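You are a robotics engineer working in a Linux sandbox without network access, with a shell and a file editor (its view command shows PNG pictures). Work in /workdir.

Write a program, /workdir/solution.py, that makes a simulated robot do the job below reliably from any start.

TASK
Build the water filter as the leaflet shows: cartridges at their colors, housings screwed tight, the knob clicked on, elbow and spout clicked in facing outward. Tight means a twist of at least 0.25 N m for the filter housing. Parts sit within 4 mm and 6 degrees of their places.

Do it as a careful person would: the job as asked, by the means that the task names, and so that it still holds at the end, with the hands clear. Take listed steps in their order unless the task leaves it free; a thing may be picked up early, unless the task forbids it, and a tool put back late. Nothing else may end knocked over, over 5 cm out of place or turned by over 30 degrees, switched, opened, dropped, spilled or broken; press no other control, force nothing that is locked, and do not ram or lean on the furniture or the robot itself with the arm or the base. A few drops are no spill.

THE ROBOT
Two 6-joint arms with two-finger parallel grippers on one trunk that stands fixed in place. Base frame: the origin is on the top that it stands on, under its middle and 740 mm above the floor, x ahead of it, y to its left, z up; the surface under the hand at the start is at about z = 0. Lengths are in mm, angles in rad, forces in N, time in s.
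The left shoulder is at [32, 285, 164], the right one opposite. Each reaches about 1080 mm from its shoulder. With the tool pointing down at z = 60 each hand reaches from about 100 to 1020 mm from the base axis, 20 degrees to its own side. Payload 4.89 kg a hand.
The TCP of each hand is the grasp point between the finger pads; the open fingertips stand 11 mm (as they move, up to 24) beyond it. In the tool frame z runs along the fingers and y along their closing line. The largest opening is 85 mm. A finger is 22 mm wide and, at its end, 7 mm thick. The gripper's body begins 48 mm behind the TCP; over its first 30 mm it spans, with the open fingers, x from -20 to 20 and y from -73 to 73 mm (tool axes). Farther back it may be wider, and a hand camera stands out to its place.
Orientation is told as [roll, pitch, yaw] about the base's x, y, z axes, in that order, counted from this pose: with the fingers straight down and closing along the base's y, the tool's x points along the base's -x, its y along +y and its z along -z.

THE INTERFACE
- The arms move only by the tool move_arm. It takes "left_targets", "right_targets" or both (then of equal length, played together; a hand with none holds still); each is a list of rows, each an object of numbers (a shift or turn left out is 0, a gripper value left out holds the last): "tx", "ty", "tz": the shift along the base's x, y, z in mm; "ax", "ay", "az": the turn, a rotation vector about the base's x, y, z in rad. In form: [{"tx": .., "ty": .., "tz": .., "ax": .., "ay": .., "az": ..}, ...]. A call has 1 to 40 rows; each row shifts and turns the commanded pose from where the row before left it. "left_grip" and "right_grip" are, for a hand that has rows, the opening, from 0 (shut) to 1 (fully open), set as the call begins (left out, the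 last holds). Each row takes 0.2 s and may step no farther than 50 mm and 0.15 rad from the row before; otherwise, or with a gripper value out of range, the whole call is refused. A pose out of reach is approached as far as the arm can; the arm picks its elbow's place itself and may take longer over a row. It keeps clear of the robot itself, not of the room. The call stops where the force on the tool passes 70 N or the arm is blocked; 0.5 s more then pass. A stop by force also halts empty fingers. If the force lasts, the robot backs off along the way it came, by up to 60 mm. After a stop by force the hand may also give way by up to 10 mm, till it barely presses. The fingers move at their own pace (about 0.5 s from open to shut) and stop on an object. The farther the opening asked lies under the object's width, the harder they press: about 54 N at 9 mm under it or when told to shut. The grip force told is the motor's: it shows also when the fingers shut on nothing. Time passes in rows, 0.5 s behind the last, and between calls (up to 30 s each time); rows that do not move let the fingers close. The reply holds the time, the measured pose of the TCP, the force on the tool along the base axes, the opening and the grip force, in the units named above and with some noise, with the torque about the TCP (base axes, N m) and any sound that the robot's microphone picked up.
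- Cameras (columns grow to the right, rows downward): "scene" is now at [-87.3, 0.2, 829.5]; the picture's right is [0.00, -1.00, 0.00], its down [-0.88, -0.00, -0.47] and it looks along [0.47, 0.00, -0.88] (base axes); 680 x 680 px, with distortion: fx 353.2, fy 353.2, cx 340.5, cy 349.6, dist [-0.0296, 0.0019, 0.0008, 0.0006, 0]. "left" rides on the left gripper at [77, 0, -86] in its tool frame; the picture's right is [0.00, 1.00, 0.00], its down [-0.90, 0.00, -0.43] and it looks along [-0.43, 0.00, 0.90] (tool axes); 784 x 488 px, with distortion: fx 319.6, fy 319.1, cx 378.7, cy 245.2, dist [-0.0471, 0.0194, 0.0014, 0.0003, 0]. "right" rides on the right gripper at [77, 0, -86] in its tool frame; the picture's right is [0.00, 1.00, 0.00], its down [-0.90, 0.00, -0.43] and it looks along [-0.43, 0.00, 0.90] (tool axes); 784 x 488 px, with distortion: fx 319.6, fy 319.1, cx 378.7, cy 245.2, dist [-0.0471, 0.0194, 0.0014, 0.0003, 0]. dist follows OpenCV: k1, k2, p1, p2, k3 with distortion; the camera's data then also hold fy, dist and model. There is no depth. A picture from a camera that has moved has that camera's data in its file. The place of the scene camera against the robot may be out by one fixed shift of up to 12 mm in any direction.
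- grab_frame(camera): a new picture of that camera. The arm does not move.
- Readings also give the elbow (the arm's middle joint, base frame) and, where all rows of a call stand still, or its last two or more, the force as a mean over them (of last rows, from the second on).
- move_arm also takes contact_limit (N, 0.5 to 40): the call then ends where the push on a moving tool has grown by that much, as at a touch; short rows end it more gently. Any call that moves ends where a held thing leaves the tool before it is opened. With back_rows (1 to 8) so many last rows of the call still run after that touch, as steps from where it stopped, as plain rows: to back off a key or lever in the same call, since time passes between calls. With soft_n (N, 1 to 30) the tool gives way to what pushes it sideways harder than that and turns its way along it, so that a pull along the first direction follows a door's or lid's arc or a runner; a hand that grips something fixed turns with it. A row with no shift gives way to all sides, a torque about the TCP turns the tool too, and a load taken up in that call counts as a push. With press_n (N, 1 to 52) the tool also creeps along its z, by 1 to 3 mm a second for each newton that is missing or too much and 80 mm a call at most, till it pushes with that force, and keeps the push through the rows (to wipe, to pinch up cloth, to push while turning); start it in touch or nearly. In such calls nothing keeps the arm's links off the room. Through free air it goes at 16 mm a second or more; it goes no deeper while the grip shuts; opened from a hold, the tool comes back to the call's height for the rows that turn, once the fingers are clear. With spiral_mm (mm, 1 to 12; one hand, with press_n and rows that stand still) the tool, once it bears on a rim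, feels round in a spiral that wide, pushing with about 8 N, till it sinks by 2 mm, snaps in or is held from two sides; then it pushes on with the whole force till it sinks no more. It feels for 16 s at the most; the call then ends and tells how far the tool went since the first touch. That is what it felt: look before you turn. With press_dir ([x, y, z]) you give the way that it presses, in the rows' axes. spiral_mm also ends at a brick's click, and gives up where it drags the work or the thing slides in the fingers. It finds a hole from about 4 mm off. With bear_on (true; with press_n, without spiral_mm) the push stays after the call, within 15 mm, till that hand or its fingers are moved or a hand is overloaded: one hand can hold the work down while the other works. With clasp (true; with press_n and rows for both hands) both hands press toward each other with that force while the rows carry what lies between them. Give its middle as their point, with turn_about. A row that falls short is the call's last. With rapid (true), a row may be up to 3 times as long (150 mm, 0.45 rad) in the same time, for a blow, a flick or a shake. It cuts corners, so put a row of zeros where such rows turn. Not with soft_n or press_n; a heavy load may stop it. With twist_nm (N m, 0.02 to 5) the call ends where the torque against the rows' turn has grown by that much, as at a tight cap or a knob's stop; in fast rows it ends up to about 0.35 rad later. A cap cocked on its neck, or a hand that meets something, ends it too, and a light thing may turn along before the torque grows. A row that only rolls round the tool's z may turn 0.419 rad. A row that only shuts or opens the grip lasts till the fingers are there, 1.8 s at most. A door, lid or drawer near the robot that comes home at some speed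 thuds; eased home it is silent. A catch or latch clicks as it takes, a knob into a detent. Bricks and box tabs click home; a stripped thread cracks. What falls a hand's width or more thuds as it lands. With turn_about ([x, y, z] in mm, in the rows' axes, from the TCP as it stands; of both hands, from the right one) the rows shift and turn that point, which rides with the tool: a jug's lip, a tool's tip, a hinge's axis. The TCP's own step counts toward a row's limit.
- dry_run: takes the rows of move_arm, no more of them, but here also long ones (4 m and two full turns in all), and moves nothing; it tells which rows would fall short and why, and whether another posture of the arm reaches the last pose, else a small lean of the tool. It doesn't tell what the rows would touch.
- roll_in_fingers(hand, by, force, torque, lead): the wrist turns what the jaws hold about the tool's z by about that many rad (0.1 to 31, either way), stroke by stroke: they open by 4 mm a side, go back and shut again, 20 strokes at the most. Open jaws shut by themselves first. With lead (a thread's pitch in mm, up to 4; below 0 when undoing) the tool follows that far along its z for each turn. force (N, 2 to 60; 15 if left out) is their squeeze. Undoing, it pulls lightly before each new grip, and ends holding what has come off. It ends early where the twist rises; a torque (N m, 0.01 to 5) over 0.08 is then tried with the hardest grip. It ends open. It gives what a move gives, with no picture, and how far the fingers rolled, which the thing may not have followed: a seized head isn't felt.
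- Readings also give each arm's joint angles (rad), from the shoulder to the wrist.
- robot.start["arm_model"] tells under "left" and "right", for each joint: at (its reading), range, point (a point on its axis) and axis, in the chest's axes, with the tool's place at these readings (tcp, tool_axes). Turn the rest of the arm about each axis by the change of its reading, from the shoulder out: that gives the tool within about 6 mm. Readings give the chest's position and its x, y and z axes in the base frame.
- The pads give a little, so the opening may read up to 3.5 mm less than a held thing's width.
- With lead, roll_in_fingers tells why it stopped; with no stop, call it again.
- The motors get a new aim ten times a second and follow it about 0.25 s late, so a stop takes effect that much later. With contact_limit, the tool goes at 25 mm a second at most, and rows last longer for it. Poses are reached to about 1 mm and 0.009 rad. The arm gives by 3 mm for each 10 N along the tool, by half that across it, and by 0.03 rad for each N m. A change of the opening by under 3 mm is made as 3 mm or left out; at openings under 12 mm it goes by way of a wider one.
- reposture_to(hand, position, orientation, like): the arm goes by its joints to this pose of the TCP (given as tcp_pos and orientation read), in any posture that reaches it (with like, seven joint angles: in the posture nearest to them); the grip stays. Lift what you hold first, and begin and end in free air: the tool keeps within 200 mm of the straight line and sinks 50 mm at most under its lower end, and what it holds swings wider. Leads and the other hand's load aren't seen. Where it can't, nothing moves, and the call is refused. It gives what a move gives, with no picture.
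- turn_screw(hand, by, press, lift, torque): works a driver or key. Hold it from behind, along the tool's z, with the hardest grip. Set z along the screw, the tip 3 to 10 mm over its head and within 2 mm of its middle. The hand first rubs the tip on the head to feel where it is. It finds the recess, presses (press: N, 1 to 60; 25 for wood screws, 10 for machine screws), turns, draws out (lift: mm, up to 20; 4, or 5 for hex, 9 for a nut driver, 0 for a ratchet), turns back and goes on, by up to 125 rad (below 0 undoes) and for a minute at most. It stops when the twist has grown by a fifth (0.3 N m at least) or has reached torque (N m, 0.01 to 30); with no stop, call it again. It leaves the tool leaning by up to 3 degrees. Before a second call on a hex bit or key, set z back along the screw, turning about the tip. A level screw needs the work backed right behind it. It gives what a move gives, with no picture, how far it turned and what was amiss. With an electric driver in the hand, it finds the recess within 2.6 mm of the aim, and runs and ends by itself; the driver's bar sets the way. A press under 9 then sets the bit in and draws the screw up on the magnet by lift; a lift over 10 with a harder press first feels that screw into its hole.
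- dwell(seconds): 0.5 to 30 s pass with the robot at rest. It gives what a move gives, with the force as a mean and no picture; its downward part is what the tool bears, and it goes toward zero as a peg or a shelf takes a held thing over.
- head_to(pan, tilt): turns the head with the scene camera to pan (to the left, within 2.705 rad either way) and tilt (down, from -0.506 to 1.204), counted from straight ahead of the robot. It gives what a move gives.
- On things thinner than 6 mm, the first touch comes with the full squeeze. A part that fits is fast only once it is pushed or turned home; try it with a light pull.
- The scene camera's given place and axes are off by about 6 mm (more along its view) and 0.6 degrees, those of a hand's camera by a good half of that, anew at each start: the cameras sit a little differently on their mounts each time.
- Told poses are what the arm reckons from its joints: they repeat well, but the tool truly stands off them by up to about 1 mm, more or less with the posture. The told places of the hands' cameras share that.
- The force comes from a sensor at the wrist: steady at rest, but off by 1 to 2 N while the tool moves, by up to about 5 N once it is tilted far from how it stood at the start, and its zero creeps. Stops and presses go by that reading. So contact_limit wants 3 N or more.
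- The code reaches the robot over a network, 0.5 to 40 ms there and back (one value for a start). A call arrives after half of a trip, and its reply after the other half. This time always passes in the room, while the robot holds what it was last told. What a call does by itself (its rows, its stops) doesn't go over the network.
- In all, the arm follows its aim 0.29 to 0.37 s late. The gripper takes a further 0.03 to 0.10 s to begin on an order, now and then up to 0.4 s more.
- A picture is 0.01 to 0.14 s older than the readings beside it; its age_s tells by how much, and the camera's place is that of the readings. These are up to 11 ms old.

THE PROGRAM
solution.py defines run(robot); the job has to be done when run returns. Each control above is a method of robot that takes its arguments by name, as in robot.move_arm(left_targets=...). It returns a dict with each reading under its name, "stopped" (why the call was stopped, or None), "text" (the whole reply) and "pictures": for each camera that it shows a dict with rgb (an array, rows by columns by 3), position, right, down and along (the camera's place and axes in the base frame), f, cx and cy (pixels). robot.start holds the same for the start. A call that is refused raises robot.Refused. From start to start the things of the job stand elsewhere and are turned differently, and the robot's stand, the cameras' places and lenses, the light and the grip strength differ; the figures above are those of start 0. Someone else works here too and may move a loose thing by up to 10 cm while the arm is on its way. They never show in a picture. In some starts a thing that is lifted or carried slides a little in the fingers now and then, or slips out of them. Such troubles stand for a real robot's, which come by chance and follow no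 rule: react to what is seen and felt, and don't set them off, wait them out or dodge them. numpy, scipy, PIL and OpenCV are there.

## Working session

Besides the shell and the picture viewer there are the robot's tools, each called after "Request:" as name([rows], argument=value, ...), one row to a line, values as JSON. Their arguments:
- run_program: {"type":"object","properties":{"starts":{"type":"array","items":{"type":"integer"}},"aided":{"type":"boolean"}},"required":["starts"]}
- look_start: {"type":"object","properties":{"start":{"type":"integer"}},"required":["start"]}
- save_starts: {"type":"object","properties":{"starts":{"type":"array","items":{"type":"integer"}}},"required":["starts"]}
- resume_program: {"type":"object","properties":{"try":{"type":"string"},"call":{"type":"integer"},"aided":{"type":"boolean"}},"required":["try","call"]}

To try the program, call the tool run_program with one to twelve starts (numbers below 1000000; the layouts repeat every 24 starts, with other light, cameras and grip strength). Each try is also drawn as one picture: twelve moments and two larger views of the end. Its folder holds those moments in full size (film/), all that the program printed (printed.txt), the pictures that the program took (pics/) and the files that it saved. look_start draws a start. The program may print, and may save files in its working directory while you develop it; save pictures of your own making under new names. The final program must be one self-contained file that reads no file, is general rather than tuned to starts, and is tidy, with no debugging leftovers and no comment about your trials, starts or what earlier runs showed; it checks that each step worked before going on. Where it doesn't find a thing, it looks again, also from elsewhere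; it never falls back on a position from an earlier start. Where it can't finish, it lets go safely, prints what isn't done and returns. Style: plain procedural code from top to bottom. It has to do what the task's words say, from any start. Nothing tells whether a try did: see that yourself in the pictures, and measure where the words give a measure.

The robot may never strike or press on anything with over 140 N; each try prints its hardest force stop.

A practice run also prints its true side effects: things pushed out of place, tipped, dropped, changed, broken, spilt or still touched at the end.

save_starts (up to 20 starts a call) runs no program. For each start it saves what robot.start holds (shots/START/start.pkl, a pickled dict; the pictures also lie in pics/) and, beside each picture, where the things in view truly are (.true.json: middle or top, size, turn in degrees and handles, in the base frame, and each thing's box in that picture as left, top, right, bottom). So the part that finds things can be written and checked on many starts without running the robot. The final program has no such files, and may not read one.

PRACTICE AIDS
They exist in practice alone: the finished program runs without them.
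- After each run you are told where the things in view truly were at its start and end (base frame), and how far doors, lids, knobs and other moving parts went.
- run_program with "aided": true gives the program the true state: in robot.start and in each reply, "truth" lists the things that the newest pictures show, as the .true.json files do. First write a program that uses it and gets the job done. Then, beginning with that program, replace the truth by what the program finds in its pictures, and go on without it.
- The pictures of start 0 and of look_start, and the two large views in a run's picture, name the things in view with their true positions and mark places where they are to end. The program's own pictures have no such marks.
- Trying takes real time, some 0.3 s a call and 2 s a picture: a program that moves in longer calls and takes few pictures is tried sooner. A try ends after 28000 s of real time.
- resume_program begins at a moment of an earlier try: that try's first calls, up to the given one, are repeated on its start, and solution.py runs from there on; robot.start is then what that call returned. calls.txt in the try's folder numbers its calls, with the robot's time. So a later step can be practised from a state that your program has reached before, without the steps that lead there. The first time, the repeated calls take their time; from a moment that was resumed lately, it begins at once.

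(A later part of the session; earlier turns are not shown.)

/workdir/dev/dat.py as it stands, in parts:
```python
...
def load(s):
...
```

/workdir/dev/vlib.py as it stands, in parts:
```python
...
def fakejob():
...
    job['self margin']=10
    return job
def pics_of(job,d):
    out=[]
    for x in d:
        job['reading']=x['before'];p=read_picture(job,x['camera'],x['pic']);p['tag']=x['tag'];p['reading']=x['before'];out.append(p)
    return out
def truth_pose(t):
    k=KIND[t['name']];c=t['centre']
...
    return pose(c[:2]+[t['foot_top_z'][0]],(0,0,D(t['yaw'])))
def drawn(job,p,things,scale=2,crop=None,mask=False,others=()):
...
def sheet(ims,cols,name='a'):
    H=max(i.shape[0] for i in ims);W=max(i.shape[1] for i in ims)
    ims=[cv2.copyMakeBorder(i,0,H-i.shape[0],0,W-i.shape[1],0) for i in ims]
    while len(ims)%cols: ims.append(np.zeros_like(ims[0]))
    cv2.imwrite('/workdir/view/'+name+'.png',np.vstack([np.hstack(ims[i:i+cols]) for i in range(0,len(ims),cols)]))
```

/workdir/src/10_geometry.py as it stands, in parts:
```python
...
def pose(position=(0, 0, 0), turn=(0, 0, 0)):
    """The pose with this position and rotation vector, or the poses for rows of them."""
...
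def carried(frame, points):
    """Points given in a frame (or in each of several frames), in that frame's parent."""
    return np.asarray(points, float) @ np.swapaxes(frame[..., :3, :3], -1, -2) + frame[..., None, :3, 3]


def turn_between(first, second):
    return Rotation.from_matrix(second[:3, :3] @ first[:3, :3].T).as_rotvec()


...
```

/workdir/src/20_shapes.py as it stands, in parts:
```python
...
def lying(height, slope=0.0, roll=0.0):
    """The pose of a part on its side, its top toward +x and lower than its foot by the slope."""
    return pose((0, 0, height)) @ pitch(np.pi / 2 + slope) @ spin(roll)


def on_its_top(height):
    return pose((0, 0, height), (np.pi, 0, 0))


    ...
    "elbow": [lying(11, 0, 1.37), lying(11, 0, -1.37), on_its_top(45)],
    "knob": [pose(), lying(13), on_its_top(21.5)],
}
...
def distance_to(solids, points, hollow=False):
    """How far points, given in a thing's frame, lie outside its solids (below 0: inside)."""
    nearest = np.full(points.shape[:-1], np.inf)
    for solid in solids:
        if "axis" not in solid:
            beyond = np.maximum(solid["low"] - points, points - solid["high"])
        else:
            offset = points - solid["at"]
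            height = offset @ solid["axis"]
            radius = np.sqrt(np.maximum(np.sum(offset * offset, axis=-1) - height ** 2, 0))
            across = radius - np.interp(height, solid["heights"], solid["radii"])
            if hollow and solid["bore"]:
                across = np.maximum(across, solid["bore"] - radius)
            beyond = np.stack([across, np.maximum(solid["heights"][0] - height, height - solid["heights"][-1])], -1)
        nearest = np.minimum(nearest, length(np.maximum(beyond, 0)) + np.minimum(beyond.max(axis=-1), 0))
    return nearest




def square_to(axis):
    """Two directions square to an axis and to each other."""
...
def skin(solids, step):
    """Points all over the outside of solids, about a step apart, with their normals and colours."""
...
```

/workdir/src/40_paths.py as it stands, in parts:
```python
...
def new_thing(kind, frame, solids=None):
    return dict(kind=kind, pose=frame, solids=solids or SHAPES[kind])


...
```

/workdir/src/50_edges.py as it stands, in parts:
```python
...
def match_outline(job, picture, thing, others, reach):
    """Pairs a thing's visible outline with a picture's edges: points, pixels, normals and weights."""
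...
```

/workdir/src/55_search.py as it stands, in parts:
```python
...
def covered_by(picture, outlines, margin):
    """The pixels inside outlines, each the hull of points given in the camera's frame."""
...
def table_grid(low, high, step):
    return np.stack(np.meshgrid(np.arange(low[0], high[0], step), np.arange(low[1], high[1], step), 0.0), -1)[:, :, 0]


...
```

```bash
cd /workdir && cat src/55_search.py dev/v4.py dev/vlib.py dev/x4.py dev/dat.py dev/load.py dev/mk.sh
```

```text
# ---------------------------------------------------------------- pictures and their colours

# Colours as log(red / green), log(blue / green) and log(green), counted from the table's: middles and spreads.
TABLE_SPREAD = np.array([0.04, 0.06, 0.4])
COLOURS = {"white": ((0.17, 0.10, 0.35), (0.05, 0.06, 0.25)), "grey": ((0.14, 0.16, -0.35), (0.05, 0.06, 0.22)),
           "black": ((0.13, 0.10, -1.2), (0.07, 0.09, 0.3)), "metal": ((0.2, 0.05, 0.0), (0.06, 0.08, 0.6)),
           "paper": ((0.17, 0.10, 0.0), (0.06, 0.08, 0.6)), "blue": ((-0.32, 0.57, -0.4), (0.12, 0.12, 0.5)),
           "clear": ((-0.03, 0.19, -0.38), (0.06, 0.06, 0.4)), "green": ((-0.43, -0.35, -0.3), (0.11, 0.11, 0.5)),
           "wood": ((0.35, -0.24, -0.1), (0.07, 0.09, 0.5)), "red": ((0.85, -0.08, -0.6), (0.2, 0.12, 0.5))}


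def read_picture(job, camera, data):
    """A camera's picture without distortion, with its told pose and the robot as it stood."""
    lens = np.array([[data["f"], 0, data["cx"]], [0, data["fy"], data["cy"]], [0, 0, 1]])
    size = data["rgb"].shape[1::-1]
    maps = cv2.initUndistortRectifyMap(lens, np.asarray(data["dist"], float), None, lens, size, cv2.CV_32FC1)
    rgb = cv2.remap(data["rgb"], *maps, cv2.INTER_CUBIC, borderMode=cv2.BORDER_REPLICATE).astype(np.float32)
    axes = Rotation.from_matrix(np.array([data["right"], data["down"], data["along"]]).T)
    spheres = [MAST[:-6]]
    for hand in SIDE:
        arm = arm_spheres(hand, joints_now(job, hand))
        in_hand = np.vstack([PALM[:5], finger_spheres(job["reading"][hand + "_gripper_width"])])
        spheres += [arm[:35], spheres_in(tool_now(job, hand), in_hand)] if hand == camera else [arm]
    picture = dict(camera=camera, told=pose(data["position"], axes.as_rotvec()), focus=np.diag(lens)[:2],
                   centre=lens[:2, 2], smooth=cv2.GaussianBlur(rgb, (0, 0), 0.7), robot=np.vstack(spheres))
    mask_robot(job, picture)
    rate_colours(job, picture)
    return picture


def covered_by(picture, outlines, margin):
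    """The pixels inside outlines, each the hull of points given in the camera's frame."""
    covered = np.zeros(picture["smooth"].shape[:2], np.uint8)
    for points in outlines:
        points = points[points[:, 2] > 20]
        if len(points) > 2:
            cv2.fillConvexPoly(covered, cv2.convexHull(pixels_of(picture, points).round().astype(np.int32)), 1)
    return cv2.dilate(covered, np.ones((2 * margin + 1,) * 2, np.uint8)) > 0


def mask_robot(job, picture):
    """Marks the pixels that the robot leaves free."""
    centres = carried(inverse(camera_pose(job, picture)), picture["robot"][:, :3])
    first = unit(np.cross(centres, (0, 1, 0)))
    angles = circle(12)[:, None]
    around = np.cos(angles) * first[:, None] + np.sin(angles) * np.cross(unit(centres), first)[:, None]
    free = ~covered_by(picture, centres[:, None] + 1.04 * picture["robot"][:, 3, None, None] * around, 3)
    picture["free"] = np.pad(free[3:-3, 3:-3], 3)


def table_grid(low, high, step):
    return np.stack(np.meshgrid(np.arange(low[0], high[0], step), np.arange(low[1], high[1], step), 0.0), -1)[:, :, 0]


def pixels_at(job, picture, points):
    return pixels_of(picture, carried(inverse(camera_pose(job, picture)), points))


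def rate_colours(job, picture):
    """Rates each pixel for each colour, from -100 (it is the table) to 100 (it has that colour)."""
    logs = np.log(picture["smooth"] + 6)
    logs = np.dstack([logs[..., 0] - logs[..., 1], logs[..., 2] - logs[..., 1], logs[..., 1]])
    tint = job["tints"].get(picture["camera"])
    if tint is None:
        pixels = pixels_at(job, picture, table_grid((100, -480), (520, 480), 8).reshape(-1, 3))
        tints = value_at(logs, pixels[value_at(picture["free"], pixels)])[:, :2]
        tint = np.median(tints[tints.sum(axis=1) < np.percentile(tints.sum(axis=1), 55)], axis=0)
    for _ in range(3):
        is_table = picture["free"] & (length(logs[..., :2] - tint) < 0.06)
        tint = (logs[is_table][:, :2].sum(axis=0) + 5000 * tint) / (is_table.sum() + 5000)
    job["tints"].setdefault(picture["camera"], tint)
    usual = (logs[is_table][:, 2].sum() + 4.6) / (is_table.sum() + 1)
    weight, light = (cv2.blur(cv2.blur(np.float32(image), (75, 75)), (75, 75)) for image in (is_table, is_table * logs[..., 2]))
    logs -= np.dstack([np.broadcast_to(tint, weight.shape + (2,)), (light + 0.01 * usual) / (weight + 0.01)])

    def likeness(middle, deviation):
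        return np.exp(-0.5 * np.sum(np.square((logs - np.float32(middle)) / np.float32(deviation)), axis=2))

    table, anything = likeness(0, TABLE_SPREAD), 0.03
    likenesses = (likeness(*colour) for colour in COLOURS.values())
    picture["rates"] = np.dstack([(100 * (like - table - anything / 2) / (like + table + anything)).astype(np.int8)
                                  for like in likenesses])
    picture["table"] = table > 0.1


def find_table(job, picture):
    """The corners of the table top, low and high, from its colour in the scene camera's picture."""
    grid = table_grid((100, -1000), (1000, 1000), 5)
    pixels = pixels_at(job, picture, grid)
    green = value_at(picture["table"] & picture["free"], pixels)
    across = grid[green.mean(axis=1) > 0.3, 0, 1]
    along = grid[0, green.mean(axis=0) > 0.2, 0]
    if len(across) < 100 or len(along) < 60:
        raise RuntimeError("the table is not seen")
    return np.array([0, across.min()]), np.array([along.max(), across.max()])


# ---------------------------------------------------------------- finding things by their colours

def open_pixels(job, picture, known):
    """The free pixels that look down on the table and show none of the known things."""
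    camera = inverse(camera_pose(job, picture))
    outlines = []
    for thing in known:
        for solid in thing["solids"]:
            outlines.append(carried(camera @ thing["pose"], outline([solid], np.array([1e3, 2e3, 3e3]), 15)[0]))
    table = carried(camera, table_grid(job["table"][0], job["table"][1] + 1, 20).reshape(-1, 3))
    return picture["free"] & covered_by(picture, [table], 0) & ~covered_by(picture, outlines, 1)


def probes_of(solids):
    """Some hundred points on a thing's skin, with their normals and the numbers of their colours."""
    step = np.sqrt(len(skin(solids, 8)[0]) * 64 / (400 if len(solids) > 8 else 150))
    points, normals, colours = skin(solids, step)
    return points, normals * step ** 2, np.array([list(COLOURS).index(colour) for colour in colours])


def support(job, views, probes, poses):
    """For each pose: the area that shows the thing's colours less that which does not, and the area seen.

    Each view is a picture with a mask of the pixels that count.
    """
    points, normals, colours = probes
    gain, seen = np.zeros((2, len(poses)))
    for picture, mask in views:
        frames = np.float32(inverse(camera_pose(job, picture)) @ poses)
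        shown = carried(frames, points).astype(np.float32)
        facing = -np.sum(normals.astype(np.float32) @ np.swapaxes(frames[:, :3, :3], 1, 2) * unit(shown), axis=2)
        pixels = pixels_of(picture, shown)
        weights = np.maximum(facing, 0) * value_at(mask, pixels) * np.minimum(300 / np.maximum(shown[..., 2], 1), 2)
        gain += np.sum(weights * value_at(picture["rates"], pixels, colours), axis=1) / 100
        seen += weights.sum(axis=1)
    return gain, seen


def best_pose(job, views, thing, poses, play, axes=None, count=400):
    """Breeds the best supported pose from the given ones, by ever smaller changes of about play."""
    probes, random = probes_of(thing["solids"]), np.random.default_rng(1)
    for share in 1, 0.7, 0.5, 0.3, 0.2, 0.1:
        poses = poses[np.argsort(-support(job, views, probes, poses)[0])[:int(2 + 20 * share)]]
        parents = random.choice(poses, count)
        twists = random.normal(size=(count, 6)) * play * share
        pivots = pose(carried(parents, middle_of(thing["solids"]))[:, 0]) if axes is None else axes
        poses = np.concatenate([poses, pivots @ pose(twists[:, :3], twists[:, 3:]) @ inverse(pivots) @ parents])
    return poses[np.argmax(support(job, views, probes, poses)[0])]


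def likely_poses(job, views, kind, low, high):
    """Poses in which some point of a thing lies on a spot of its colour, between two corners on the table."""
    random, count = np.random.default_rng(2), 50000
    points, _, colours = probes_of(SHAPES[kind])
    ways, anchors = random.choice(RESTING[kind], count), random.integers(len(points), size=count)
    ways[:, :2, 3] -= np.einsum("nij,nj->ni", ways[:, :2], np.insert(points[anchors], 3, 1, axis=1))
    spots = np.insert(random.uniform(low, high, (count, 2)), 2, 0, axis=1)
    tops = spots + np.einsum("nij,nj->ni", ways[:, :3], np.insert(points[anchors], 3, 1, axis=1))
    gain = np.zeros(count)
    for picture, mask in views:
        pixels = pixels_at(job, picture, tops)
        gain += value_at(mask, pixels) * value_at(picture["rates"], pixels, colours[anchors])
    best = np.argsort(-gain * random.uniform(0.5, 1, count))[:200]
    return np.concatenate([pose(spots[best]) @ spin(angle + random.uniform(0, 0.4, 200)) @ ways[best] for angle in circle(16)])


def quality(job, views, thing):
    """How well a thing's colours show where it is thought to be, from -1 to 1, and the area seen."""
    gain, seen = support(job, views, probes_of(thing["solids"]), thing["pose"][None])
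    return gain[0] / (seen[0] + 1), seen[0]


def edge_share(job, pictures, thing, known):
    """The share of a thing's outline that meets edges, when it is fitted to each picture by itself."""
    return np.mean([fit_outline(job, [picture], dict(thing), ON_TABLE, reaches=(3, 2), others=known) for picture in pictures])


def find_thing(job, pictures, kind, known):
    """Searches the table for a thing of this kind, beside the known ones. None if there is none."""
    views = [(picture, open_pixels(job, picture, known)) for picture in pictures]
    thing = new_thing(kind, pose())
    probes, middle = probes_of(thing["solids"]), middle_of(thing["solids"])
    play = np.array([0.08, 0.08, 0, 0, 0, 0]) * length(np.subtract(*bounds(thing["solids"]))) + (0, 0, 0, 0, 0, 0.15)
    thing["pose"] = best_pose(job, views, thing, likely_poses(job, views, kind, *job["table"]), play)
    views = sorted(views, key=lambda view: -quality(job, [view], thing)[1])[:6]
    pictures = [picture for picture, _ in views]

    # Colours tell the ways of resting and the two ends of a thing apart only roughly; edges decide.
    spot, choices = pose(carried(thing["pose"], middle)[0] * (1, 1, 0)), []
    for rank, way in enumerate(RESTING[kind]):
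        centred = shifted(way, carried(way, middle)[0] * (-1, -1, 0))
        first = best_pose(job, views, thing, spot @ spin(circle(36)) @ centred, play / 2, count=150)
        pivot = pose(carried(first, middle)[0])
        for frame in first, best_pose(job, views, thing, (pivot @ spin(np.pi) @ inverse(pivot) @ first)[None], play / 8, count=50):
            choices.append((support(job, views, probes, frame[None])[0][0], rank, new_thing(kind, frame)))
    gain = max(choice[0] for choice in choices)
    if gain <= 0:
        return None
    thing = max((choice for choice in choices if choice[0] >= 0.8 * gain),
                key=lambda choice: choice[0] / gain - 0.03 * choice[1] + edge_share(job, pictures[:4], choice[2], known))[2]

    # A part may also lean on something.
    play = ON_TABLE
    if kind in GRIPS and len(pictures) > 2:
        leaning = best_pose(job, views, thing, thing["pose"][None], np.array([5, 5, 6, 0.12, 0.12, 0.05]))
        if support(job, views, probes, leaning[None])[0][0] > 1.3 * gain:
            thing["pose"], play = leaning, ANY_WAY
    fit_outline(job, pictures, thing, play, reaches=(5, 3, 2), others=known)
    return thing if quality(job, views, thing)[0] > 0.1 else None


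def calibrate(job, pictures, base):
    """Learns from pictures of the base how the cameras sit on their mounts. Tells whether all of them agree."""
    views = [(picture, open_pixels(job, picture, [])) for picture in pictures]
    base["pose"] = best_pose(job, views, base, base["pose"][None], np.array([10, 10, 0, 0, 0, 0.03]))
    cameras = sorted({picture["camera"] for picture in pictures})
    shares = fit_outline(job, pictures, base, ON_TABLE, cameras=cameras, reaches=(14, 10, 8, 6, 4, 3, 2, 2))
    for picture in pictures:
        mask_robot(job, picture)
    return shares
exec(open('/workdir/dev/vlib.py').read())
GRIPS=globals().get('GRIPS',['housing','ring','spout','elbow','knob']+CARTRIDGES)
ORDER=['holder','rest']+['housing']*3+CARTRIDGES+['ring']*3+['spout','elbow','knob']
def one(s):
    d,th=load(s);job=fakejob();t0=time.time();P=pics_of(job,d);t1=time.time()
    job['table']=find_table(job,P[0]);out=[];known=[]
    leaf=find_thing(job,P[:1],'leaflet',[]);base=find_thing(job,P[:1],'base',[leaf]);b0=base['pose']
    sh=calibrate(job,[p for p in P if p['tag']=='cal'],base)
    s2=fit_outline(job,P[:1],base,ON_TABLE*1e-4,cameras=['scene'],reaches=(10,8,5,3,2,2))
    for p in P: mask_robot(job,p)
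    fit_outline(job,P,leaf,ON_TABLE,reaches=(10,6,4,2))
    known=[leaf,base]
    for k in ORDER:
        t=find_thing(job,P,k,known)
        if t is None: out.append(k+' MISSING')
        else: known.append(t)
    for t in known:
        k=t['kind'];c=carried(t['pose'],middle_of(t['solids']) if k!='leaflet' else (0,1,0))[0]
        if k=='leaflet': c+=96*unit(t['pose'][:3,1]*(1,1,0))
        e,tr=min(((length(c[:2]-x['centre'][:2]),x) for x in th if KIND[x['name']]==k),key=lambda a:a[0])
        tilt=np.degrees(np.arccos(t['pose'][2,2]));f=''
        if k!='leaflet' and abs(tilt-tr['tilt'])>2: f+=' TILT%.0f/%d'%(tilt,tr['tilt'])
        if k in('base','spout','elbow'):
            dy=np.degrees(wrapped(heading(t['pose'][:3,0])-D(tr['yaw'])-np.pi*(k=='elbow')))
            if abs(dy)>3: f+=' YAW%.0f'%dy
        if k=='housing' and tr['tilt']: f+='+-'[int(np.cos(heading(t['pose'][:3,2])-D(tr['yaw']))<0)]
        out.append('%s%.0f%s'%(k[:2],e,f))
    return s,'%d %.0fs cal %.2f %.2f | '%(s,time.time()-t1,sh.min(),s2[0])+' '.join(out),(job['mounts'],known,job['table'])
if __name__=='__main__':
    import multiprocessing as mp,os
    f='/workdir/data/found.pkl';R=pickle.load(open(f,'rb')) if os.path.exists(f) else {}
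    with mp.Pool(2) as pool:
        for s,txt,known in pool.imap(one,list(map(int,sys.argv[1:])) or range(24)): print(txt,flush=True);R[s]=known
    pickle.dump(R,open(f,'wb'))
exec(open('/workdir/dev/load.py').read())
sys.path.insert(0,'/workdir/dev')
from dat import load
import time
KIND={'water filter base':'base','seal ring':'ring','white filter cartridge':'white cartridge','black filter cartridge':'black cartridge','green filter cartridge':'green cartridge','filter housing':'housing','inlet elbow':'elbow','flow knob':'knob','filter spout':'spout','water filter leaflet':'leaflet','spout holder':'holder','seal rest':'rest'}
def fakejob():
    job=dict(things=[],walls=[],opening=dict(left=85,right=85),held=dict(left=None,right=None),mounts={c:pose() for c in('scene','left','right')},tints={})
    job['self margin']=10
    return job
def pics_of(job,d):
    out=[]
    for x in d:
        job['reading']=x['before'];p=read_picture(job,x['camera'],x['pic']);p['tag']=x['tag'];p['reading']=x['before'];out.append(p)
    return out
def truth_pose(t):
    k=KIND[t['name']];c=t['centre']
    if k=='leaflet': return pose(c[:2]+[0],(0,0,D(t['yaw'])))@pose((0,-96,4.7),(-.524,0,0))
    return pose(c[:2]+[t['foot_top_z'][0]],(0,0,D(t['yaw'])))
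def drawn(job,p,things,scale=2,crop=None,mask=False,others=()):
    im=np.clip(p['smooth'][:,:,::-1]*1.3,0,255).astype(np.uint8)
    if mask: im[~p['free']]=im[~p['free']]//2+np.uint8([60,0,60])
    im=cv2.resize(im,None,fx=scale,fy=scale,interpolation=cv2.INTER_CUBIC);U=[]
    for t in things:
        P,q,n,w=match_outline(job,p,t,[o for o in others if o is not t],2)
        u=pixels_of(p,carried(inverse(camera_pose(job,p))@t['pose'],P));r=((u-q)*n).sum(1);U.append(u)
        for a,b,c in zip(u,r,w): cv2.circle(im,tuple((((a+.5)*scale-.5)*16).astype(int).tolist()),14,(255,80,0) if c<.2 else (0,255,0) if abs(b)<.6 else (0,0,255),-1,cv2.LINE_AA,4)
    if crop:
        U=np.vstack(U);c=((U.min(0)+U.max(0))/2*scale).astype(int) if len(U) else np.array([0,0])
        im=cv2.getRectSubPix(im,crop,(float(c[0]),float(c[1])))
    return im
def sheet(ims,cols,name='a'):
    H=max(i.shape[0] for i in ims);W=max(i.shape[1] for i in ims)
    ims=[cv2.copyMakeBorder(i,0,H-i.shape[0],0,W-i.shape[1],0) for i in ims]
    while len(ims)%cols: ims.append(np.zeros_like(ims[0]))
    cv2.imwrite('/workdir/view/'+name+'.png',np.vstack([np.hstack(ims[i:i+cols]) for i in range(0,len(ims),cols)]))
import pickle
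np.set_printoptions(precision=2, suppress=True, linewidth=170)
def view_of(job, hand, point, distance, yaw):
    tools=[];costs=[]
    for lean,way,off,far in itertools.product((0,.25,.5),circle(8),(0,-.5,.5,-1,1,-2,2),(0,60)):
        if lean==0 and way: continue
        tools.append(pose(point,(lean*np.cos(way),lean*np.sin(way),0))@spin(yaw+off)@DOWN@pose((0,0,-distance-far)))
        costs.append(2*lean+abs(off)+far/100)
    tools=np.array(tools)
    r=room(job,hand,joints_for(hand,tools),job['opening'][hand])
    c=np.array(costs)+10*(r<15)+10*(r<5)
    i=np.argmin(c)
    return tools[i] if r[i]>5 else None
def run(robot):
    job=dict(robot=robot,reading=robot.start,things=[],opening=dict(left=85,right=85),held=dict(left=None,right=None))
    job['self margin']=10;job['working hand']='left'
    job['aim']={h:tool_now(job,h) for h in SIDE}
    walls=[block('',(775,-2000,-100),(900,2000,2000)),block('',(-500,640,-100),(900,800,2000)),block('',(160,-700,0),(800,700,120)),block('',(380,-700,0),(800,700,175))]
    job['walls']=[new_thing('wall',pose(),walls+[block('',(600,-400,0),(800,400,270))])]
    data=[];truth={t['name']:t for t in robot.start['truth']}
    def shot(cam,tag):
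        r=robot.grab_frame(camera=cam)
        p=dict(r['pictures'][cam]);rgb=p.pop('rgb')
        p['png']=cv2.imencode('.png',rgb)[1]
        data.append(dict(tag=tag,camera=cam,pic=p,truth=r.get('truth'),read={k:v for k,v in r.items() if k not in('pictures','truth','text')},before={k:v for k,v in job['reading'].items() if k not in('pictures','truth','text','arm_model')}))
        for t in r.get('truth',[]): truth[t['name']]=t
    order=sorted(SIDE,key=lambda h:-SIDE[h]*tool_now(job,h)[1,3])
    for h in order: park(job,h)
    shot('scene','scene')
    b=truth['water filter base'];B=pose(b['centre'][:2]+[30],(0,0,np.radians(b['yaw'])))
    l=truth['water filter leaflet']
    L=pose(l['centre'][:2]+[0],(0,0,np.radians(l['yaw'])))@pose((0,-96,0),(-LEAFLET_LEAN,0,0))
    job['walls']=[new_thing('wall',pose(),walls)];job['things']=[new_thing('leaflet',L,[block('',(-210,0,0),(210,100,327))])]
    for h in 'right','left':
        s=SIDE[h]
        views=[('survey',(240,s*410,0),230,s*1.57),('survey',(500,s*420,0),230,s*.4),('survey',(420,s*170,0),230,0)]
        views+=[('cal',B[:3,3],d,y) for d,y in((175,-s*2.2),(260,-s*.8),(175,s*.8),(260,s*2.2))]
        for tag,p,d,y in views:
            T=view_of(job,h,np.array(p,float),d,y)
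            if T is None: print('no view',h,tag,p);continue
            try: travel(job,h,T)
            except RuntimeError as e: print(e,job['reading']['text'][-300:]);continue
            shot(h,tag)
    print('margin',job['self margin'],'t',job['reading']['t'])
    pickle.dump(data,open('data.pkl','wb'))
import pickle,cv2,numpy as np,json
def load(s):
    d=pickle.load(open(f'/workdir/data/{s}.pkl','rb'))
    st=pickle.load(open(f'/workdir/shots/{s%24}/start.pkl','rb'))
    th={}
    for c in ['scene','left','right']:
        for t in json.load(open(f'/workdir/shots/{s%24}/pics/000_{c}.true.json'))['things']: th[(t['name'],tuple(t['centre']))]=t
    for x in d:
        x['pic']['rgb']=cv2.imdecode(x['pic']['png'],1)
        for t in x['truth']: th[(t['name'],tuple(t['centre']))]=t
    return d,list(th.values())
import glob,sys,pickle
for _f in sorted(glob.glob('/workdir/src/*.py')): exec(compile(open(_f).read(),_f,'exec'))
np.set_printoptions(precision=2, suppress=True, linewidth=170)
D=np.radians
cd /workdir; cat src/[1-4]* dev/$1 > solution.py
```

View /workdir/start0/pics/000_scene.png

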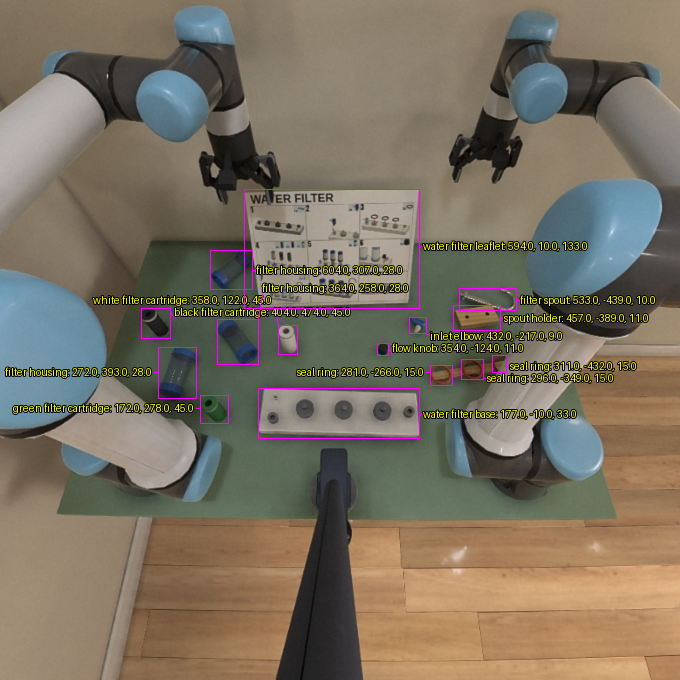

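```bash
cd /workdir && cat dev/xlib.py; cat dev/v5.py dev/v6.py dev/v7.py; python3 - <<'E'
import json
t=json.load(open('shots/0/pics/000_scene.true.json'))
for x in t['things']: print({k:v for k,v in x.items() if k not in ('box',)})
E
```

```text
import pickle
np.set_printoptions(precision=2, suppress=True, linewidth=170)
D=np.radians
S={}
def note(r):
    S['r']=r
    if 'truth' in r: S['truth']=r['truth']
    return r
def tool(h):
    r=S['r'];T=np.eye(4);T[:3,:3]=Rotation.from_euler('xyz',r[h+'_orientation']).as_matrix();T=T@DOWN;T[:3,3]=r[h+'_tcp_pos'];return T
def qs(h): return np.delete(S['r'][h+'_joint angles'],2)
def rows(h,Ts):
    out=[];a=tool(h)
    for b in Ts:
        out.append(dict(zip(('tx','ty','tz','ax','ay','az'),map(float,np.r_[b[:3,3]-a[:3,3],turn_between(a,b)]))));a=b
    return out
def rep(h,tag,T=None):
    r=S['r'];c=tool(h)
    extra=[l for l in r['text'].split('\n') if not any(l.startswith(k) for k in ('t:','left_','right_','chest','head','left joints','right joints','stopped','hardest','stops so'))]
    print(tag,'t',r['t'],c[:3,3],'' if T is None else ('err',c[:3,3]-T[:3,3],np.degrees(turn_between(T,c))),'F',r[h+'_force'],'M',r[h+'_torque'],'w',r[h+'_gripper_width'],r[h+'_finger_force'],(r['stopped'] or '')[:160],extra or '')
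def follow(h,Ts,tag='',grip=None,**kw):
    R=rows(h,Ts)
    while R:
        a={h+'_targets':R[:40]};R=R[40:]
        if grip is not None: a[h+'_grip']=grip/85
        r=note(S['robot'].move_arm(**a,**kw))
        if r['stopped']: break
    if tag: rep(h,tag,Ts[-1])
    return r
def lin(h,T,tag='',step=30,turn=.1,**kw): return follow(h,line(tool(h),T,step,turn),tag,**kw)
def jgo(h,T,tag='',**kw):
    a=qs(h);b=joints_for(h,T);assert not np.isnan(b).any(),('no ik',T)
    for n in range(1,200):
        Ts=arm_at(h,np.linspace(a,b,n+1))[0]
        if all(length(x[:3,3]-y[:3,3])<42 and length(turn_between(x,y))<.13 for x,y in zip(Ts,Ts[1:])): break
    Ts[-1]=T
    return follow(h,Ts[1:],tag,**kw)
def grip(h,w,tag='grip'):
    r=note(S['robot'].move_arm(**{h+'_targets':[{}],h+'_grip':w/85}))
    if tag: rep(h,tag)
def fine(h,T,tag='fine'):
    for i in range(5):
        c=tool(h)
        if length(c[:3,3]-T[:3,3])<.45 and length(turn_between(c,T))<.005: break
        lin(h,T)
    rep(h,tag+str(i),T)
def snap(cam,name):
    r=S['robot'].grab_frame(camera=cam)
    if 'truth' in r: S['truth']=r['truth']
    pickle.dump({'pic':r['pictures'][cam],'truth':r.get('truth'),'read':{k:v for k,v in S['r'].items() if k not in('pictures','truth')}},open(name+'.pkl','wb'))
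def tr(name):
    for t in S.get('truth',[]):
        if name in t['name']: print('   truth',t['name'],t['centre'],'yaw',t['yaw'],'tilt',t['tilt'],t['foot_top_z'])
def press(h,tag,n=3,**kw):
    r=note(S['robot'].move_arm(**{h+'_targets':[{}]*n},**kw));rep(h,tag);return r
def begin(robot):
    S['robot']=robot;note(robot.start)
def frame(x,z,p):
    T=np.eye(4);z=unit(np.array(z,float));x=np.array(x,float);x=unit(x-(x@z)*z);T[:3,0]=x;T[:3,2]=z;T[:3,1]=np.cross(z,x);T[:3,3]=p;return T
def topdown(p,yaw): return pose(p,(0,0,yaw))@DOWN
def watch(h,target,dist,yaw,pit):
    T=spin(D(yaw))@pitch(-D(pit-25.5))@DOWN
    T[:3,3]=np.array(target)-dist*(T[:3,:3]@[-.4307,0,.9025])-T[:3,:3]@[77,0,-86];return T
def lying(p,head,slope,roll): return pose(p,(0,0,D(head)))@pitch(D(90+slope))@spin(D(roll))
BASE0=pose((177.3,-10.2,0),(0,0,D(88.9)))
def site(xy,z): return carried(BASE0,[xy+(z,)])[0]
def tiltgrasp(P,zc,alpha,w,low=1.5,back=0.0,xoff=0.0):
    """tool pose for a lying part P: leaning alpha deg from vertical toward the part's top; lowest pad corner at height low under axis height zc"""
    a=P[:3,2].copy();a[2]=0;a=unit(a)
    z=-np.cos(D(alpha))*UP-np.sin(D(alpha))*a
    T=frame(UP,z,(0,0,0))
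    c=carried(P,[(xoff,0,zc)])[0];c[2]=low
    T[:3,3]=c+11*T[:3,0]-fingertip(w)*z
    return T
def back(T,d): return shifted(T,-d*T[:3,2])
PARK=np.array([1.0,-.25,1.0,2.3,2.4,0])
def park(h): return jgo(h,arm_at(h,PARK)[0][0],'park '+h)
exec(open('/workdir/dev/vlib.py').read())
M=pickle.load(open('/workdir/data/mounts.pkl','rb'));C=pickle.load(open('/workdir/data/coarse.pkl','rb'))
FREE=np.array([10,10,5,.1,.1,.2])
def one(s):
    d,th=load(s);job=fakejob();job['mounts']=M[s][0];P=pics_of(job,d);K=C[s];out=[]
    K[0]=new_thing('leaflet',truth_pose([x for x in th if 'leaflet' in x['name']][0]))
    for t in K:
        t['solids']=SHAPES[t['kind']]
        if t['kind']=='base': continue
        c=carried(t['pose'],middle_of(t['solids']))[0]
        e,tr=min(((length(c[:2]-x['centre'][:2]),x) for x in th if KIND[x['name']]==t['kind']),key=lambda a:a[0])
        if e>40 and t['kind']!='leaflet': continue
        sh=fit_outline(job,P,t,FREE,reaches=(6,4,3,2,2),others=K)
        T=t['pose'];c=carried(T,middle_of(t['solids']))[0]
        p=max(P[1:],key=lambda p:len(match_outline(job,p,t,K,2)[0]))
        out.append((s,t['kind'],T,c-tr['centre'],tr,np.sort(sh)[-4:],drawn(job,p,[t],2,(260,260),others=K)))
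    return out
if __name__=='__main__':
    import multiprocessing as mp
    with mp.Pool(2) as pool: R=sum(pool.map(one,[0,4,7,9,11,12,14,15,16,20,22,23]),[])
    pickle.dump(R,open('/workdir/data/free.pkl','wb'))
exec(open('/workdir/dev/vlib.py').read())
R=pickle.load(open('/workdir/data/free.pkl','rb'))
ims=[]
for k in RESTING:
    r=[x for x in R if x[1]==k and (k!='housing' or x[4]['tilt'])]
    if not r: continue
    Z=np.array([[x[2][2,3],np.arcsin(x[2][2,2]) if x[4]['tilt'] else np.arccos(x[2][2,2]),np.arcsin(x[2][2,0]),*x[3],x[5].mean()] for x in r])
    print(k,len(r),'z,slope,xdroop,d,share med',np.round(np.median(Z,0),3).tolist(),'sd',Z.std(0))
    if k in('housing','elbow','spout'): print('   ',[(round(np.degrees(wrapped(heading(x[2][:3,2])-D(x[4]['yaw'])))),round(np.degrees(wrapped(heading(x[2][:3,0])-D(x[4]['yaw']))))) for x in r][:14])
    if k not in('leaflet','black cartridge'): ims+=[x[6] for x in r[1:5 if k in('housing','elbow','spout') else 3]]
sheet(ims,6)
exec(open('/workdir/dev/vlib.py').read())
M=pickle.load(open('/workdir/data/mounts.pkl','rb'));R=pickle.load(open('/workdir/data/free.pkl','rb'))
ims=[]
for s in (0,4,7,9,14,15,16,22):
    d,th=load(s);job=fakejob();job['mounts']=M[s][0];P=pics_of(job,d)
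    for k in ('white cartridge','green cartridge'):
        tr=[x for x in R if x[0]==s and x[1]==k][0][4];t=new_thing(k,truth_pose(tr))
        p=max(P[1:],key=lambda p:len(match_outline(job,p,t,[],2)[0]))
        fit_outline(job,[p],t,ON_TABLE);eye=camera_pose(job,p)[:3,3]-t['pose'][:3,3];a=heading(eye)
        z,an=np.meshgrid(np.arange(100,-10,-.25),a+np.linspace(-1,1,80),indexing='ij')
        W=t['pose'][:3,3]+np.stack([18.6*np.cos(an),18.6*np.sin(an),z],-1)
        im=cv2.remap(p['smooth'],pixels_at(job,p,W).astype(np.float32),None,cv2.INTER_CUBIC)
        x,y=np.meshgrid(np.arange(-20,20,.25),np.arange(-20,20,.25));W=t['pose'][:3,3]+np.stack([x,y,90+0*x],-1)
        top=cv2.remap(p['smooth'],pixels_at(job,p,W).astype(np.float32),None,cv2.INTER_CUBIC)
        im=np.vstack([np.hstack([im,im*0]),top]);im=np.clip(im[:,:,::-1]*1.3,0,255).astype(np.uint8).copy()
        for h in range(0,100,10): cv2.line(im,(80,400-4*h),(95,400-4*h),(255,255,255));cv2.putText(im,str(h),(100,404-4*h),0,.4,(255,255,255))
        cv2.circle(im,(80,520),28,(0,0,255));ims.append(im)
sheet(ims[:10],10)
{'name': 'water filter base', 'centre': [177.0, -10.0, 33.0], 'size': [370.0, 104.0, 65.0], 'yaw': 89.0, 'tilt': 0, 'foot_top_z': [0.0, 65.0]}
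{'name': 'seal ring', 'centre': [281.0, -266.0, 15.0], 'size': [54.0, 54.0, 5.0], 'yaw': -80.0, 'tilt': 0, 'foot_top_z': [12.0, 17.0]}
{'name': 'white filter cartridge', 'centre': [358.0, 122.0, 45.0], 'size': [37.0, 37.0, 90.0], 'yaw': 51.0, 'tilt': 0, 'foot_top_z': [0.0, 90.0]}
{'name': 'seal ring', 'centre': [296.0, -349.0, 15.0], 'size': [54.0, 54.0, 5.0], 'yaw': -80.0, 'tilt': 0, 'foot_top_z': [12.0, 17.0]}
{'name': 'black filter cartridge', 'centre': [404.0, 474.0, 45.0], 'size': [37.0, 37.0, 90.0], 'yaw': -133.0, 'tilt': 0, 'foot_top_z': [0.0, 90.0]}
{'name': 'seal ring', 'centre': [311.0, -432.0, 15.0], 'size': [54.0, 54.0, 5.0], 'yaw': -80.0, 'tilt': 0, 'foot_top_z': [12.0, 17.0]}
{'name': 'green filter cartridge', 'centre': [172.0, 278.0, 45.0], 'size': [37.0, 37.0, 90.0], 'yaw': 60.0, 'tilt': 0, 'foot_top_z': [0.0, 90.0]}
{'name': 'filter housing', 'centre': [364.0, 258.0, 28.0], 'size': [56.0, 56.0, 114.0], 'yaw': 39.0, 'tilt': 91, 'foot_top_z': [-1.0, 56.0]}
{'name': 'filter housing', 'centre': [272.0, 393.0, 28.0], 'size': [56.0, 56.0, 114.0], 'yaw': 173.0, 'tilt': 91, 'foot_top_z': [-1.0, 56.0]}
{'name': 'filter housing', 'centre': [604.0, 307.0, 28.0], 'size': [56.0, 56.0, 114.0], 'yaw': -35.0, 'tilt': 91, 'foot_top_z': [-1.0, 56.0]}
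{'name': 'inlet elbow', 'centre': [432.0, -217.0, 9.0], 'size': [40.0, 22.0, 45.0], 'yaw': -32.0, 'tilt': 90, 'foot_top_z': [-5.0, 24.0]}
{'name': 'flow knob', 'centre': [354.0, -124.0, 11.0], 'size': [27.0, 27.0, 22.0], 'yaw': -126.0, 'tilt': 0, 'foot_top_z': [0.0, 22.0]}
{'name': 'filter spout', 'centre': [533.0, -439.0, 10.0], 'size': [84.0, 28.0, 161.0], 'yaw': -20.0, 'tilt': 95, 'foot_top_z': [-12.0, 33.0]}
{'name': 'water filter leaflet', 'centre': [594.0, 10.0, 133.0], 'size': [420.0, 193.0, 265.0], 'yaw': -87.0, 'tilt': 0, 'foot_top_z': [0.0, 265.0]}
{'name': 'spout holder', 'centre': [457.0, -389.0, 11.0], 'size': [110.0, 52.0, 22.0], 'yaw': -79.0, 'tilt': 0, 'foot_top_z': [0.0, 22.0]}
```

```bash
cd /workdir && cat > dev/v8.py <<'E'
exec(open('/workdir/dev/vlib.py').read())
R=pickle.load(open('/workdir/data/found.pkl','rb'))
ims=[]
for s in map(int,sys.argv[1:]):
    d,th=load(s);job=fakejob();job['mounts']=R[s][0];P=pics_of(job,d);K=R[s][1]
    tl=new_thing('leaflet',truth_pose([x for x in th if 'leaflet' in x['name']][0]))
    print(s,K[0]['pose'][:3,3]-tl['pose'][:3,3],np.degrees(turn_between(tl['pose'],K[0]['pose'])))
    ims.append(drawn(job,P[0],[K[0],tl],2,(560,420)))
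    p=max(P[1:],key=lambda p:len(match_outline(job,p,tl,[],2)[0]))
    ims.append(cv2.resize(drawn(job,p,[K[0],tl],1),(675,420)))
sheet(ims,2)
E
OMP_NUM_THREADS=1 python3 dev/v8.py 0 5 8 22
```

```text
0 [-0.87  7.81 -0.04] [ 0.05 -0.01 -0.17]
5 [-0.73  1.21  0.09] [0.02 0.02 0.14]
8 [ 9.98 31.81  0.06] [-0.01  0.01 -0.17]
22 [-0.21  1.56 -0.02] [ 0.07 -0.02  0.76]
```

View /workdir/view/a.png

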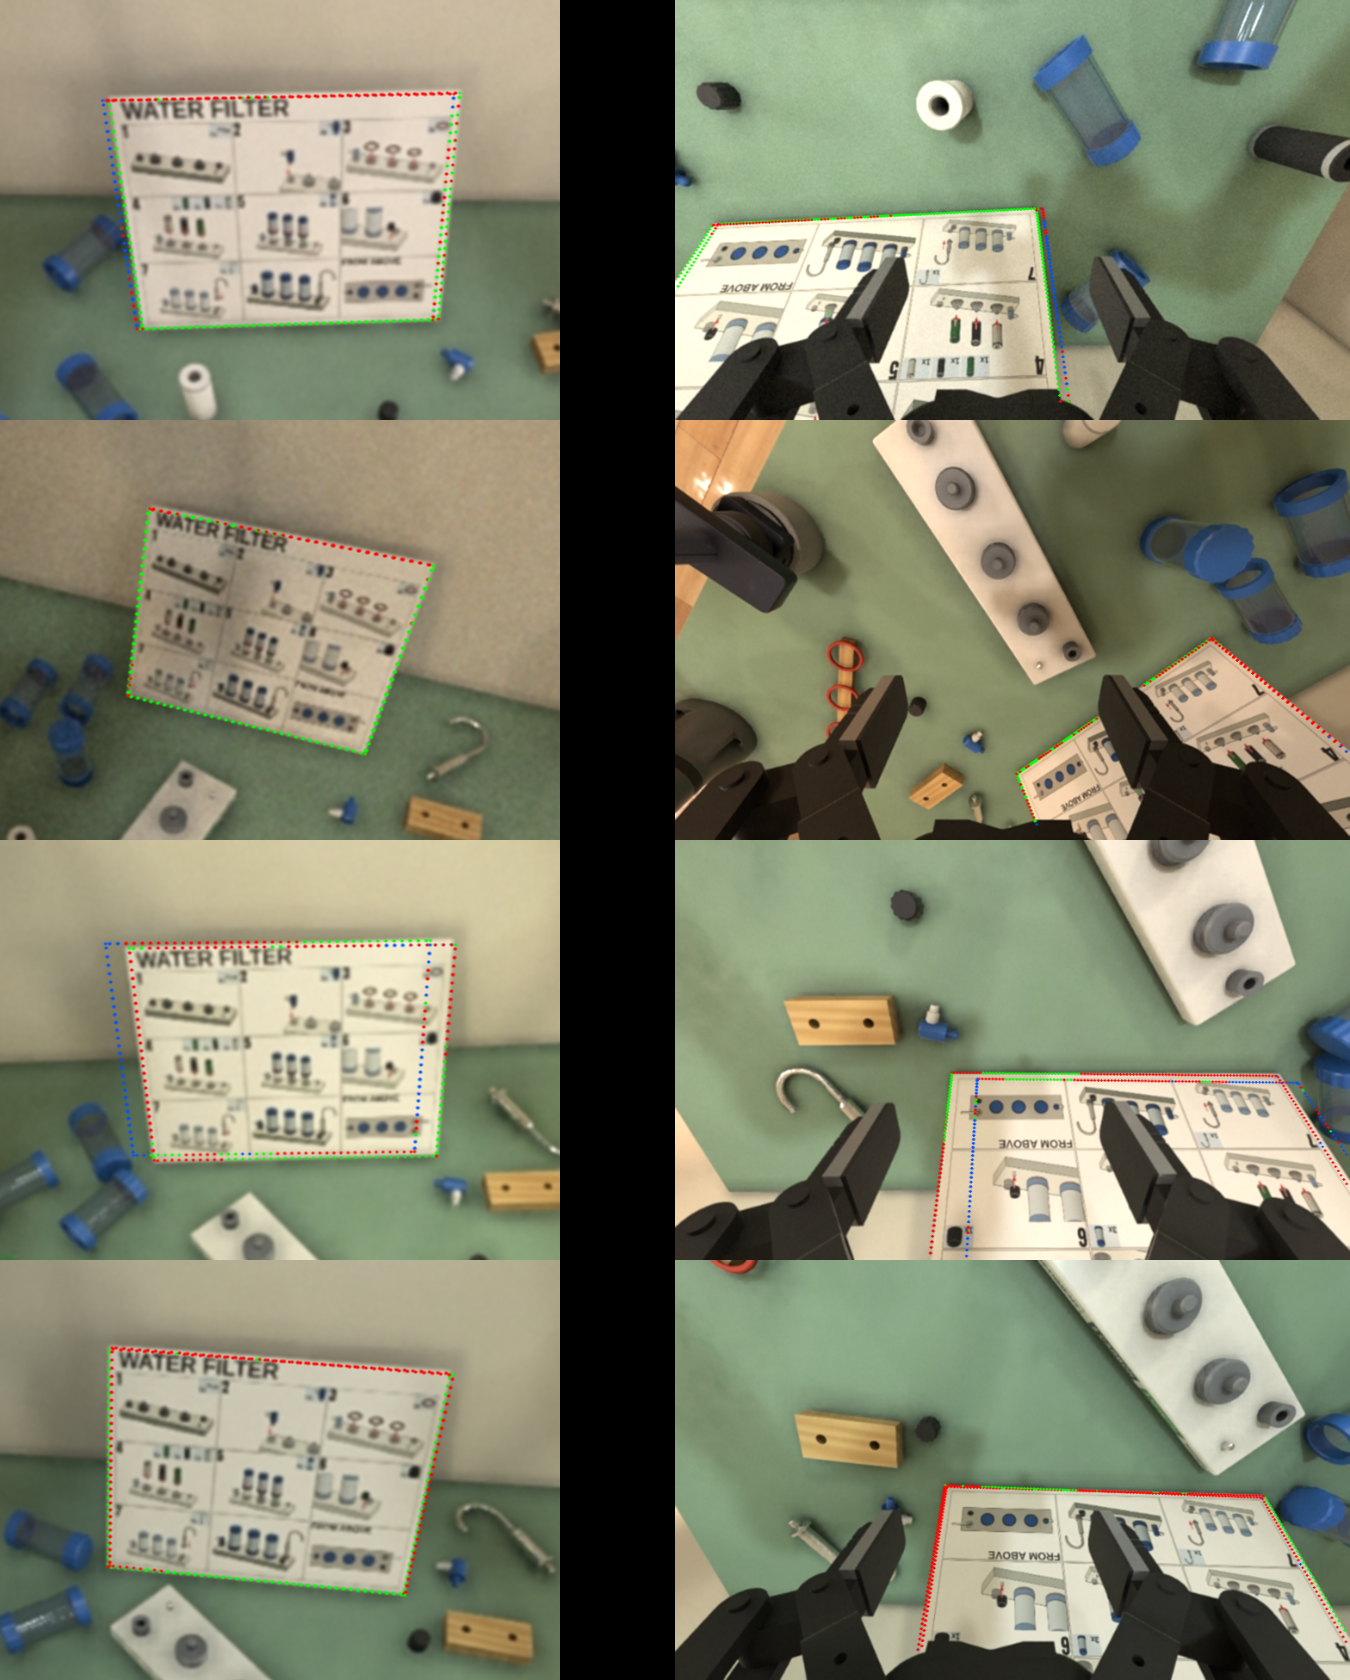

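```bash
cd /workdir && python3 - <<'E'
import re
p='src/55_search.py';s=open(p).read()
s=s.replace("""    step = np.sqrt(len(skin(solids, 8)[0]) * 64 / (400 if len(solids) > 8 else 150))
""","""    step = min(17.0, np.sqrt(len(skin(solids, 8)[0]) * 64 / (400 if len(solids) > 8 else 150)))
""")
s=s.replace("""    table = carried(camera, table_grid(job["table"][0], job["table"][1] + 1, 20).reshape(-1, 3))
    return picture["free"] & covered_by(picture, [table], 0) & ~covered_by(picture, outlines, 1)""",
"""    table = carried(camera, table_grid(job["table"][0] + 12, job["table"][1] - 8, 10).reshape(-1, 3))
    return picture["free"] & covered_by(picture, [table], 0) & ~covered_by(picture, outlines, 3)""")
open(p,'w').write(s)
p='src/20_shapes.py';s=open(p).read()
s=s.replace('"knob": [pose(), lying(13), on_its_top(21.5)],','"knob": [pose(), lying(13)],').replace("    return nearest\n\n\n\n\n","    return nearest\n\n\n")
open(p,'w').write(s)
E
OMP_NUM_THREADS=1 python3 dev/v4.py
```

```text
0 29s cal 0.66 0.71 | le9 ba0 ho0 re2 ho1+ ho2- ho1+ wh1 bl1 gr1 ri1 ri1 ri0 sp1 el1 kn0
1 29s cal 0.55 0.64 | le2 ba1 ho1 re3 ho2+ ho2+ ho1 wh2 bl1 gr1 ri1 ri1 ri1 sp578 YAW-120 el2 kn1
2 29s cal 0.56 0.71 | le8 ba0 ho0 re1 ho1+ ho0+ ho1 wh0 bl1 gr1 ri1 ri1 ri0 sp1133 YAW135 el1 kn1
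3 29s cal 0.64 0.75 | le0 ba0 ho1 re2 ho0- ho0+ ho0+ wh0 bl1 gr1 ri1 ri1 ri1 sp534 YAW-89 el0 kn1
4 27s cal 0.62 0.73 | le0 ba1 ho0 re1 ho0+ ho1+ ho1+ wh1 bl1 gr1 ri1 ri1 ri1 sp1 el1 kn0
5 27s cal 0.63 0.64 | le1 ba1 ho2 re2 ho1 ho2+ ho2+ wh2 bl673 TILT90/0 gr1 ri2 ri2 ri4 sp1 el2 kn2
6 28s cal 0.56 0.74 | le1 ba1 ho1 re6 ho0+ ho3- ho1- wh1 bl1 gr1 ri0 ri1 ri1 sp2 el1 kn1
7 28s cal 0.58 0.75 | le2 ba1 ho1 re1 ho0+ ho2+ ho1+ wh1 bl1 gr2 ri1 ri1 ri1 sp1 el2 kn2
8 30s cal 0.63 0.68 | le12 ba0 ho1 re4 ho1+ ho2- ho2+ wh1 bl1 gr1 ri1 ri1 ri2 sp1 el1 kn1
9 29s cal 0.22 0.64 | le11 ba1 ho1 re4 ho1+ ho1+ ho2 wh1 bl1 gr5 ri3 ri5 ri4 sp547 YAW75 el2 kn2
10 31s cal 0.57 0.68 | le1 ba1 ho1 re1 ho1 ho1 ho1+ wh1 bl1 gr1 ri0 ri1 ri1 sp1 el0 kn0
11 29s cal 0.57 0.70 | le0 ba1 ho1 re5 ho1 ho1+ ho1 wh1 bl1 gr1 ri1 ri1 ri1 sp329 YAW44 el1 kn1
12 31s cal 0.65 0.70 | le3 ba1 ho2 re5 ho3+ ho1+ ho1 wh3 bl4 gr2 ri3 ri5 ri5 sp2 el2 kn3
13 29s cal 0.64 0.72 | le1 ba0 ho0 re1 ho1+ ho0+ ho2+ wh1 bl1 gr1 ri1 ri1 ri2 sp198 YAW-115 el1 kn0
14 29s cal 0.52 0.75 | le1 ba1 ho1 re5 ho1+ ho2+ ho1 wh1 bl1 gr2 ri1 ri1 ri2 sp56 YAW-179 el2 kn1
15 31s cal 0.62 0.72 | le32 ba1 ho1 re1 ho1+ ho1+ ho1+ wh1 bl1 gr1 ri1 ri1 ri0 sp304 YAW33 el1 kn0
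16 29s cal 0.62 0.74 | le9 ba1 ho1 re1 ho1+ ho0+ ho1+ wh0 bl0 gr0 ri1 ri1 ri1 sp534 YAW-164 el1 kn1
17 30s cal 0.60 0.73 | le2 ba0 ho1 re3 ho1+ ho1+ ho1 wh1 bl0 gr1 ri2 ri1 ri2 sp2 el1 kn2
18 31s cal 0.68 0.65 | le1 ba1 ho2 re6 ho0+ ho1+ ho1 wh1 bl1 gr1 ri1 ri1 ri1 sp576 TILT95/0 YAW14 el2 kn1
19 30s cal 0.67 0.69 | le8 ba1 ho2 re2 ho1+ ho1+ ho1+ wh0 bl1 gr1 ri2 ri2 ri3 sp1 el2 kn2
20 28s cal 0.59 0.57 | le7 ba0 ho1 re8 ho0+ ho1+ ho1+ wh1 bl1 gr1 ri1 ri2 ri2 sp167 YAW50 el0 kn1
21 28s cal 0.54 0.73 | le33 ba0 ho2 re6 ho1+ ho0+ ho1+ wh468 TILT90/0 bl1 gr3 ri2 ri2 ri2 sp452 YAW15 el2 kn2
22 29s cal 0.59 0.75 | black cartridge MISSING le3 ba1 ho2 re3 ho2- ho4+ ho2+ wh2 gr2 ri3 ri1 ri0 sp4 el3 kn3
23 29s cal 0.51 0.67 | le2 ba1 ho1 re5 ho1+ ho1+ ho2+ wh2 bl1 gr2 ri1 ri1 ri1 sp0 el2 kn0
```

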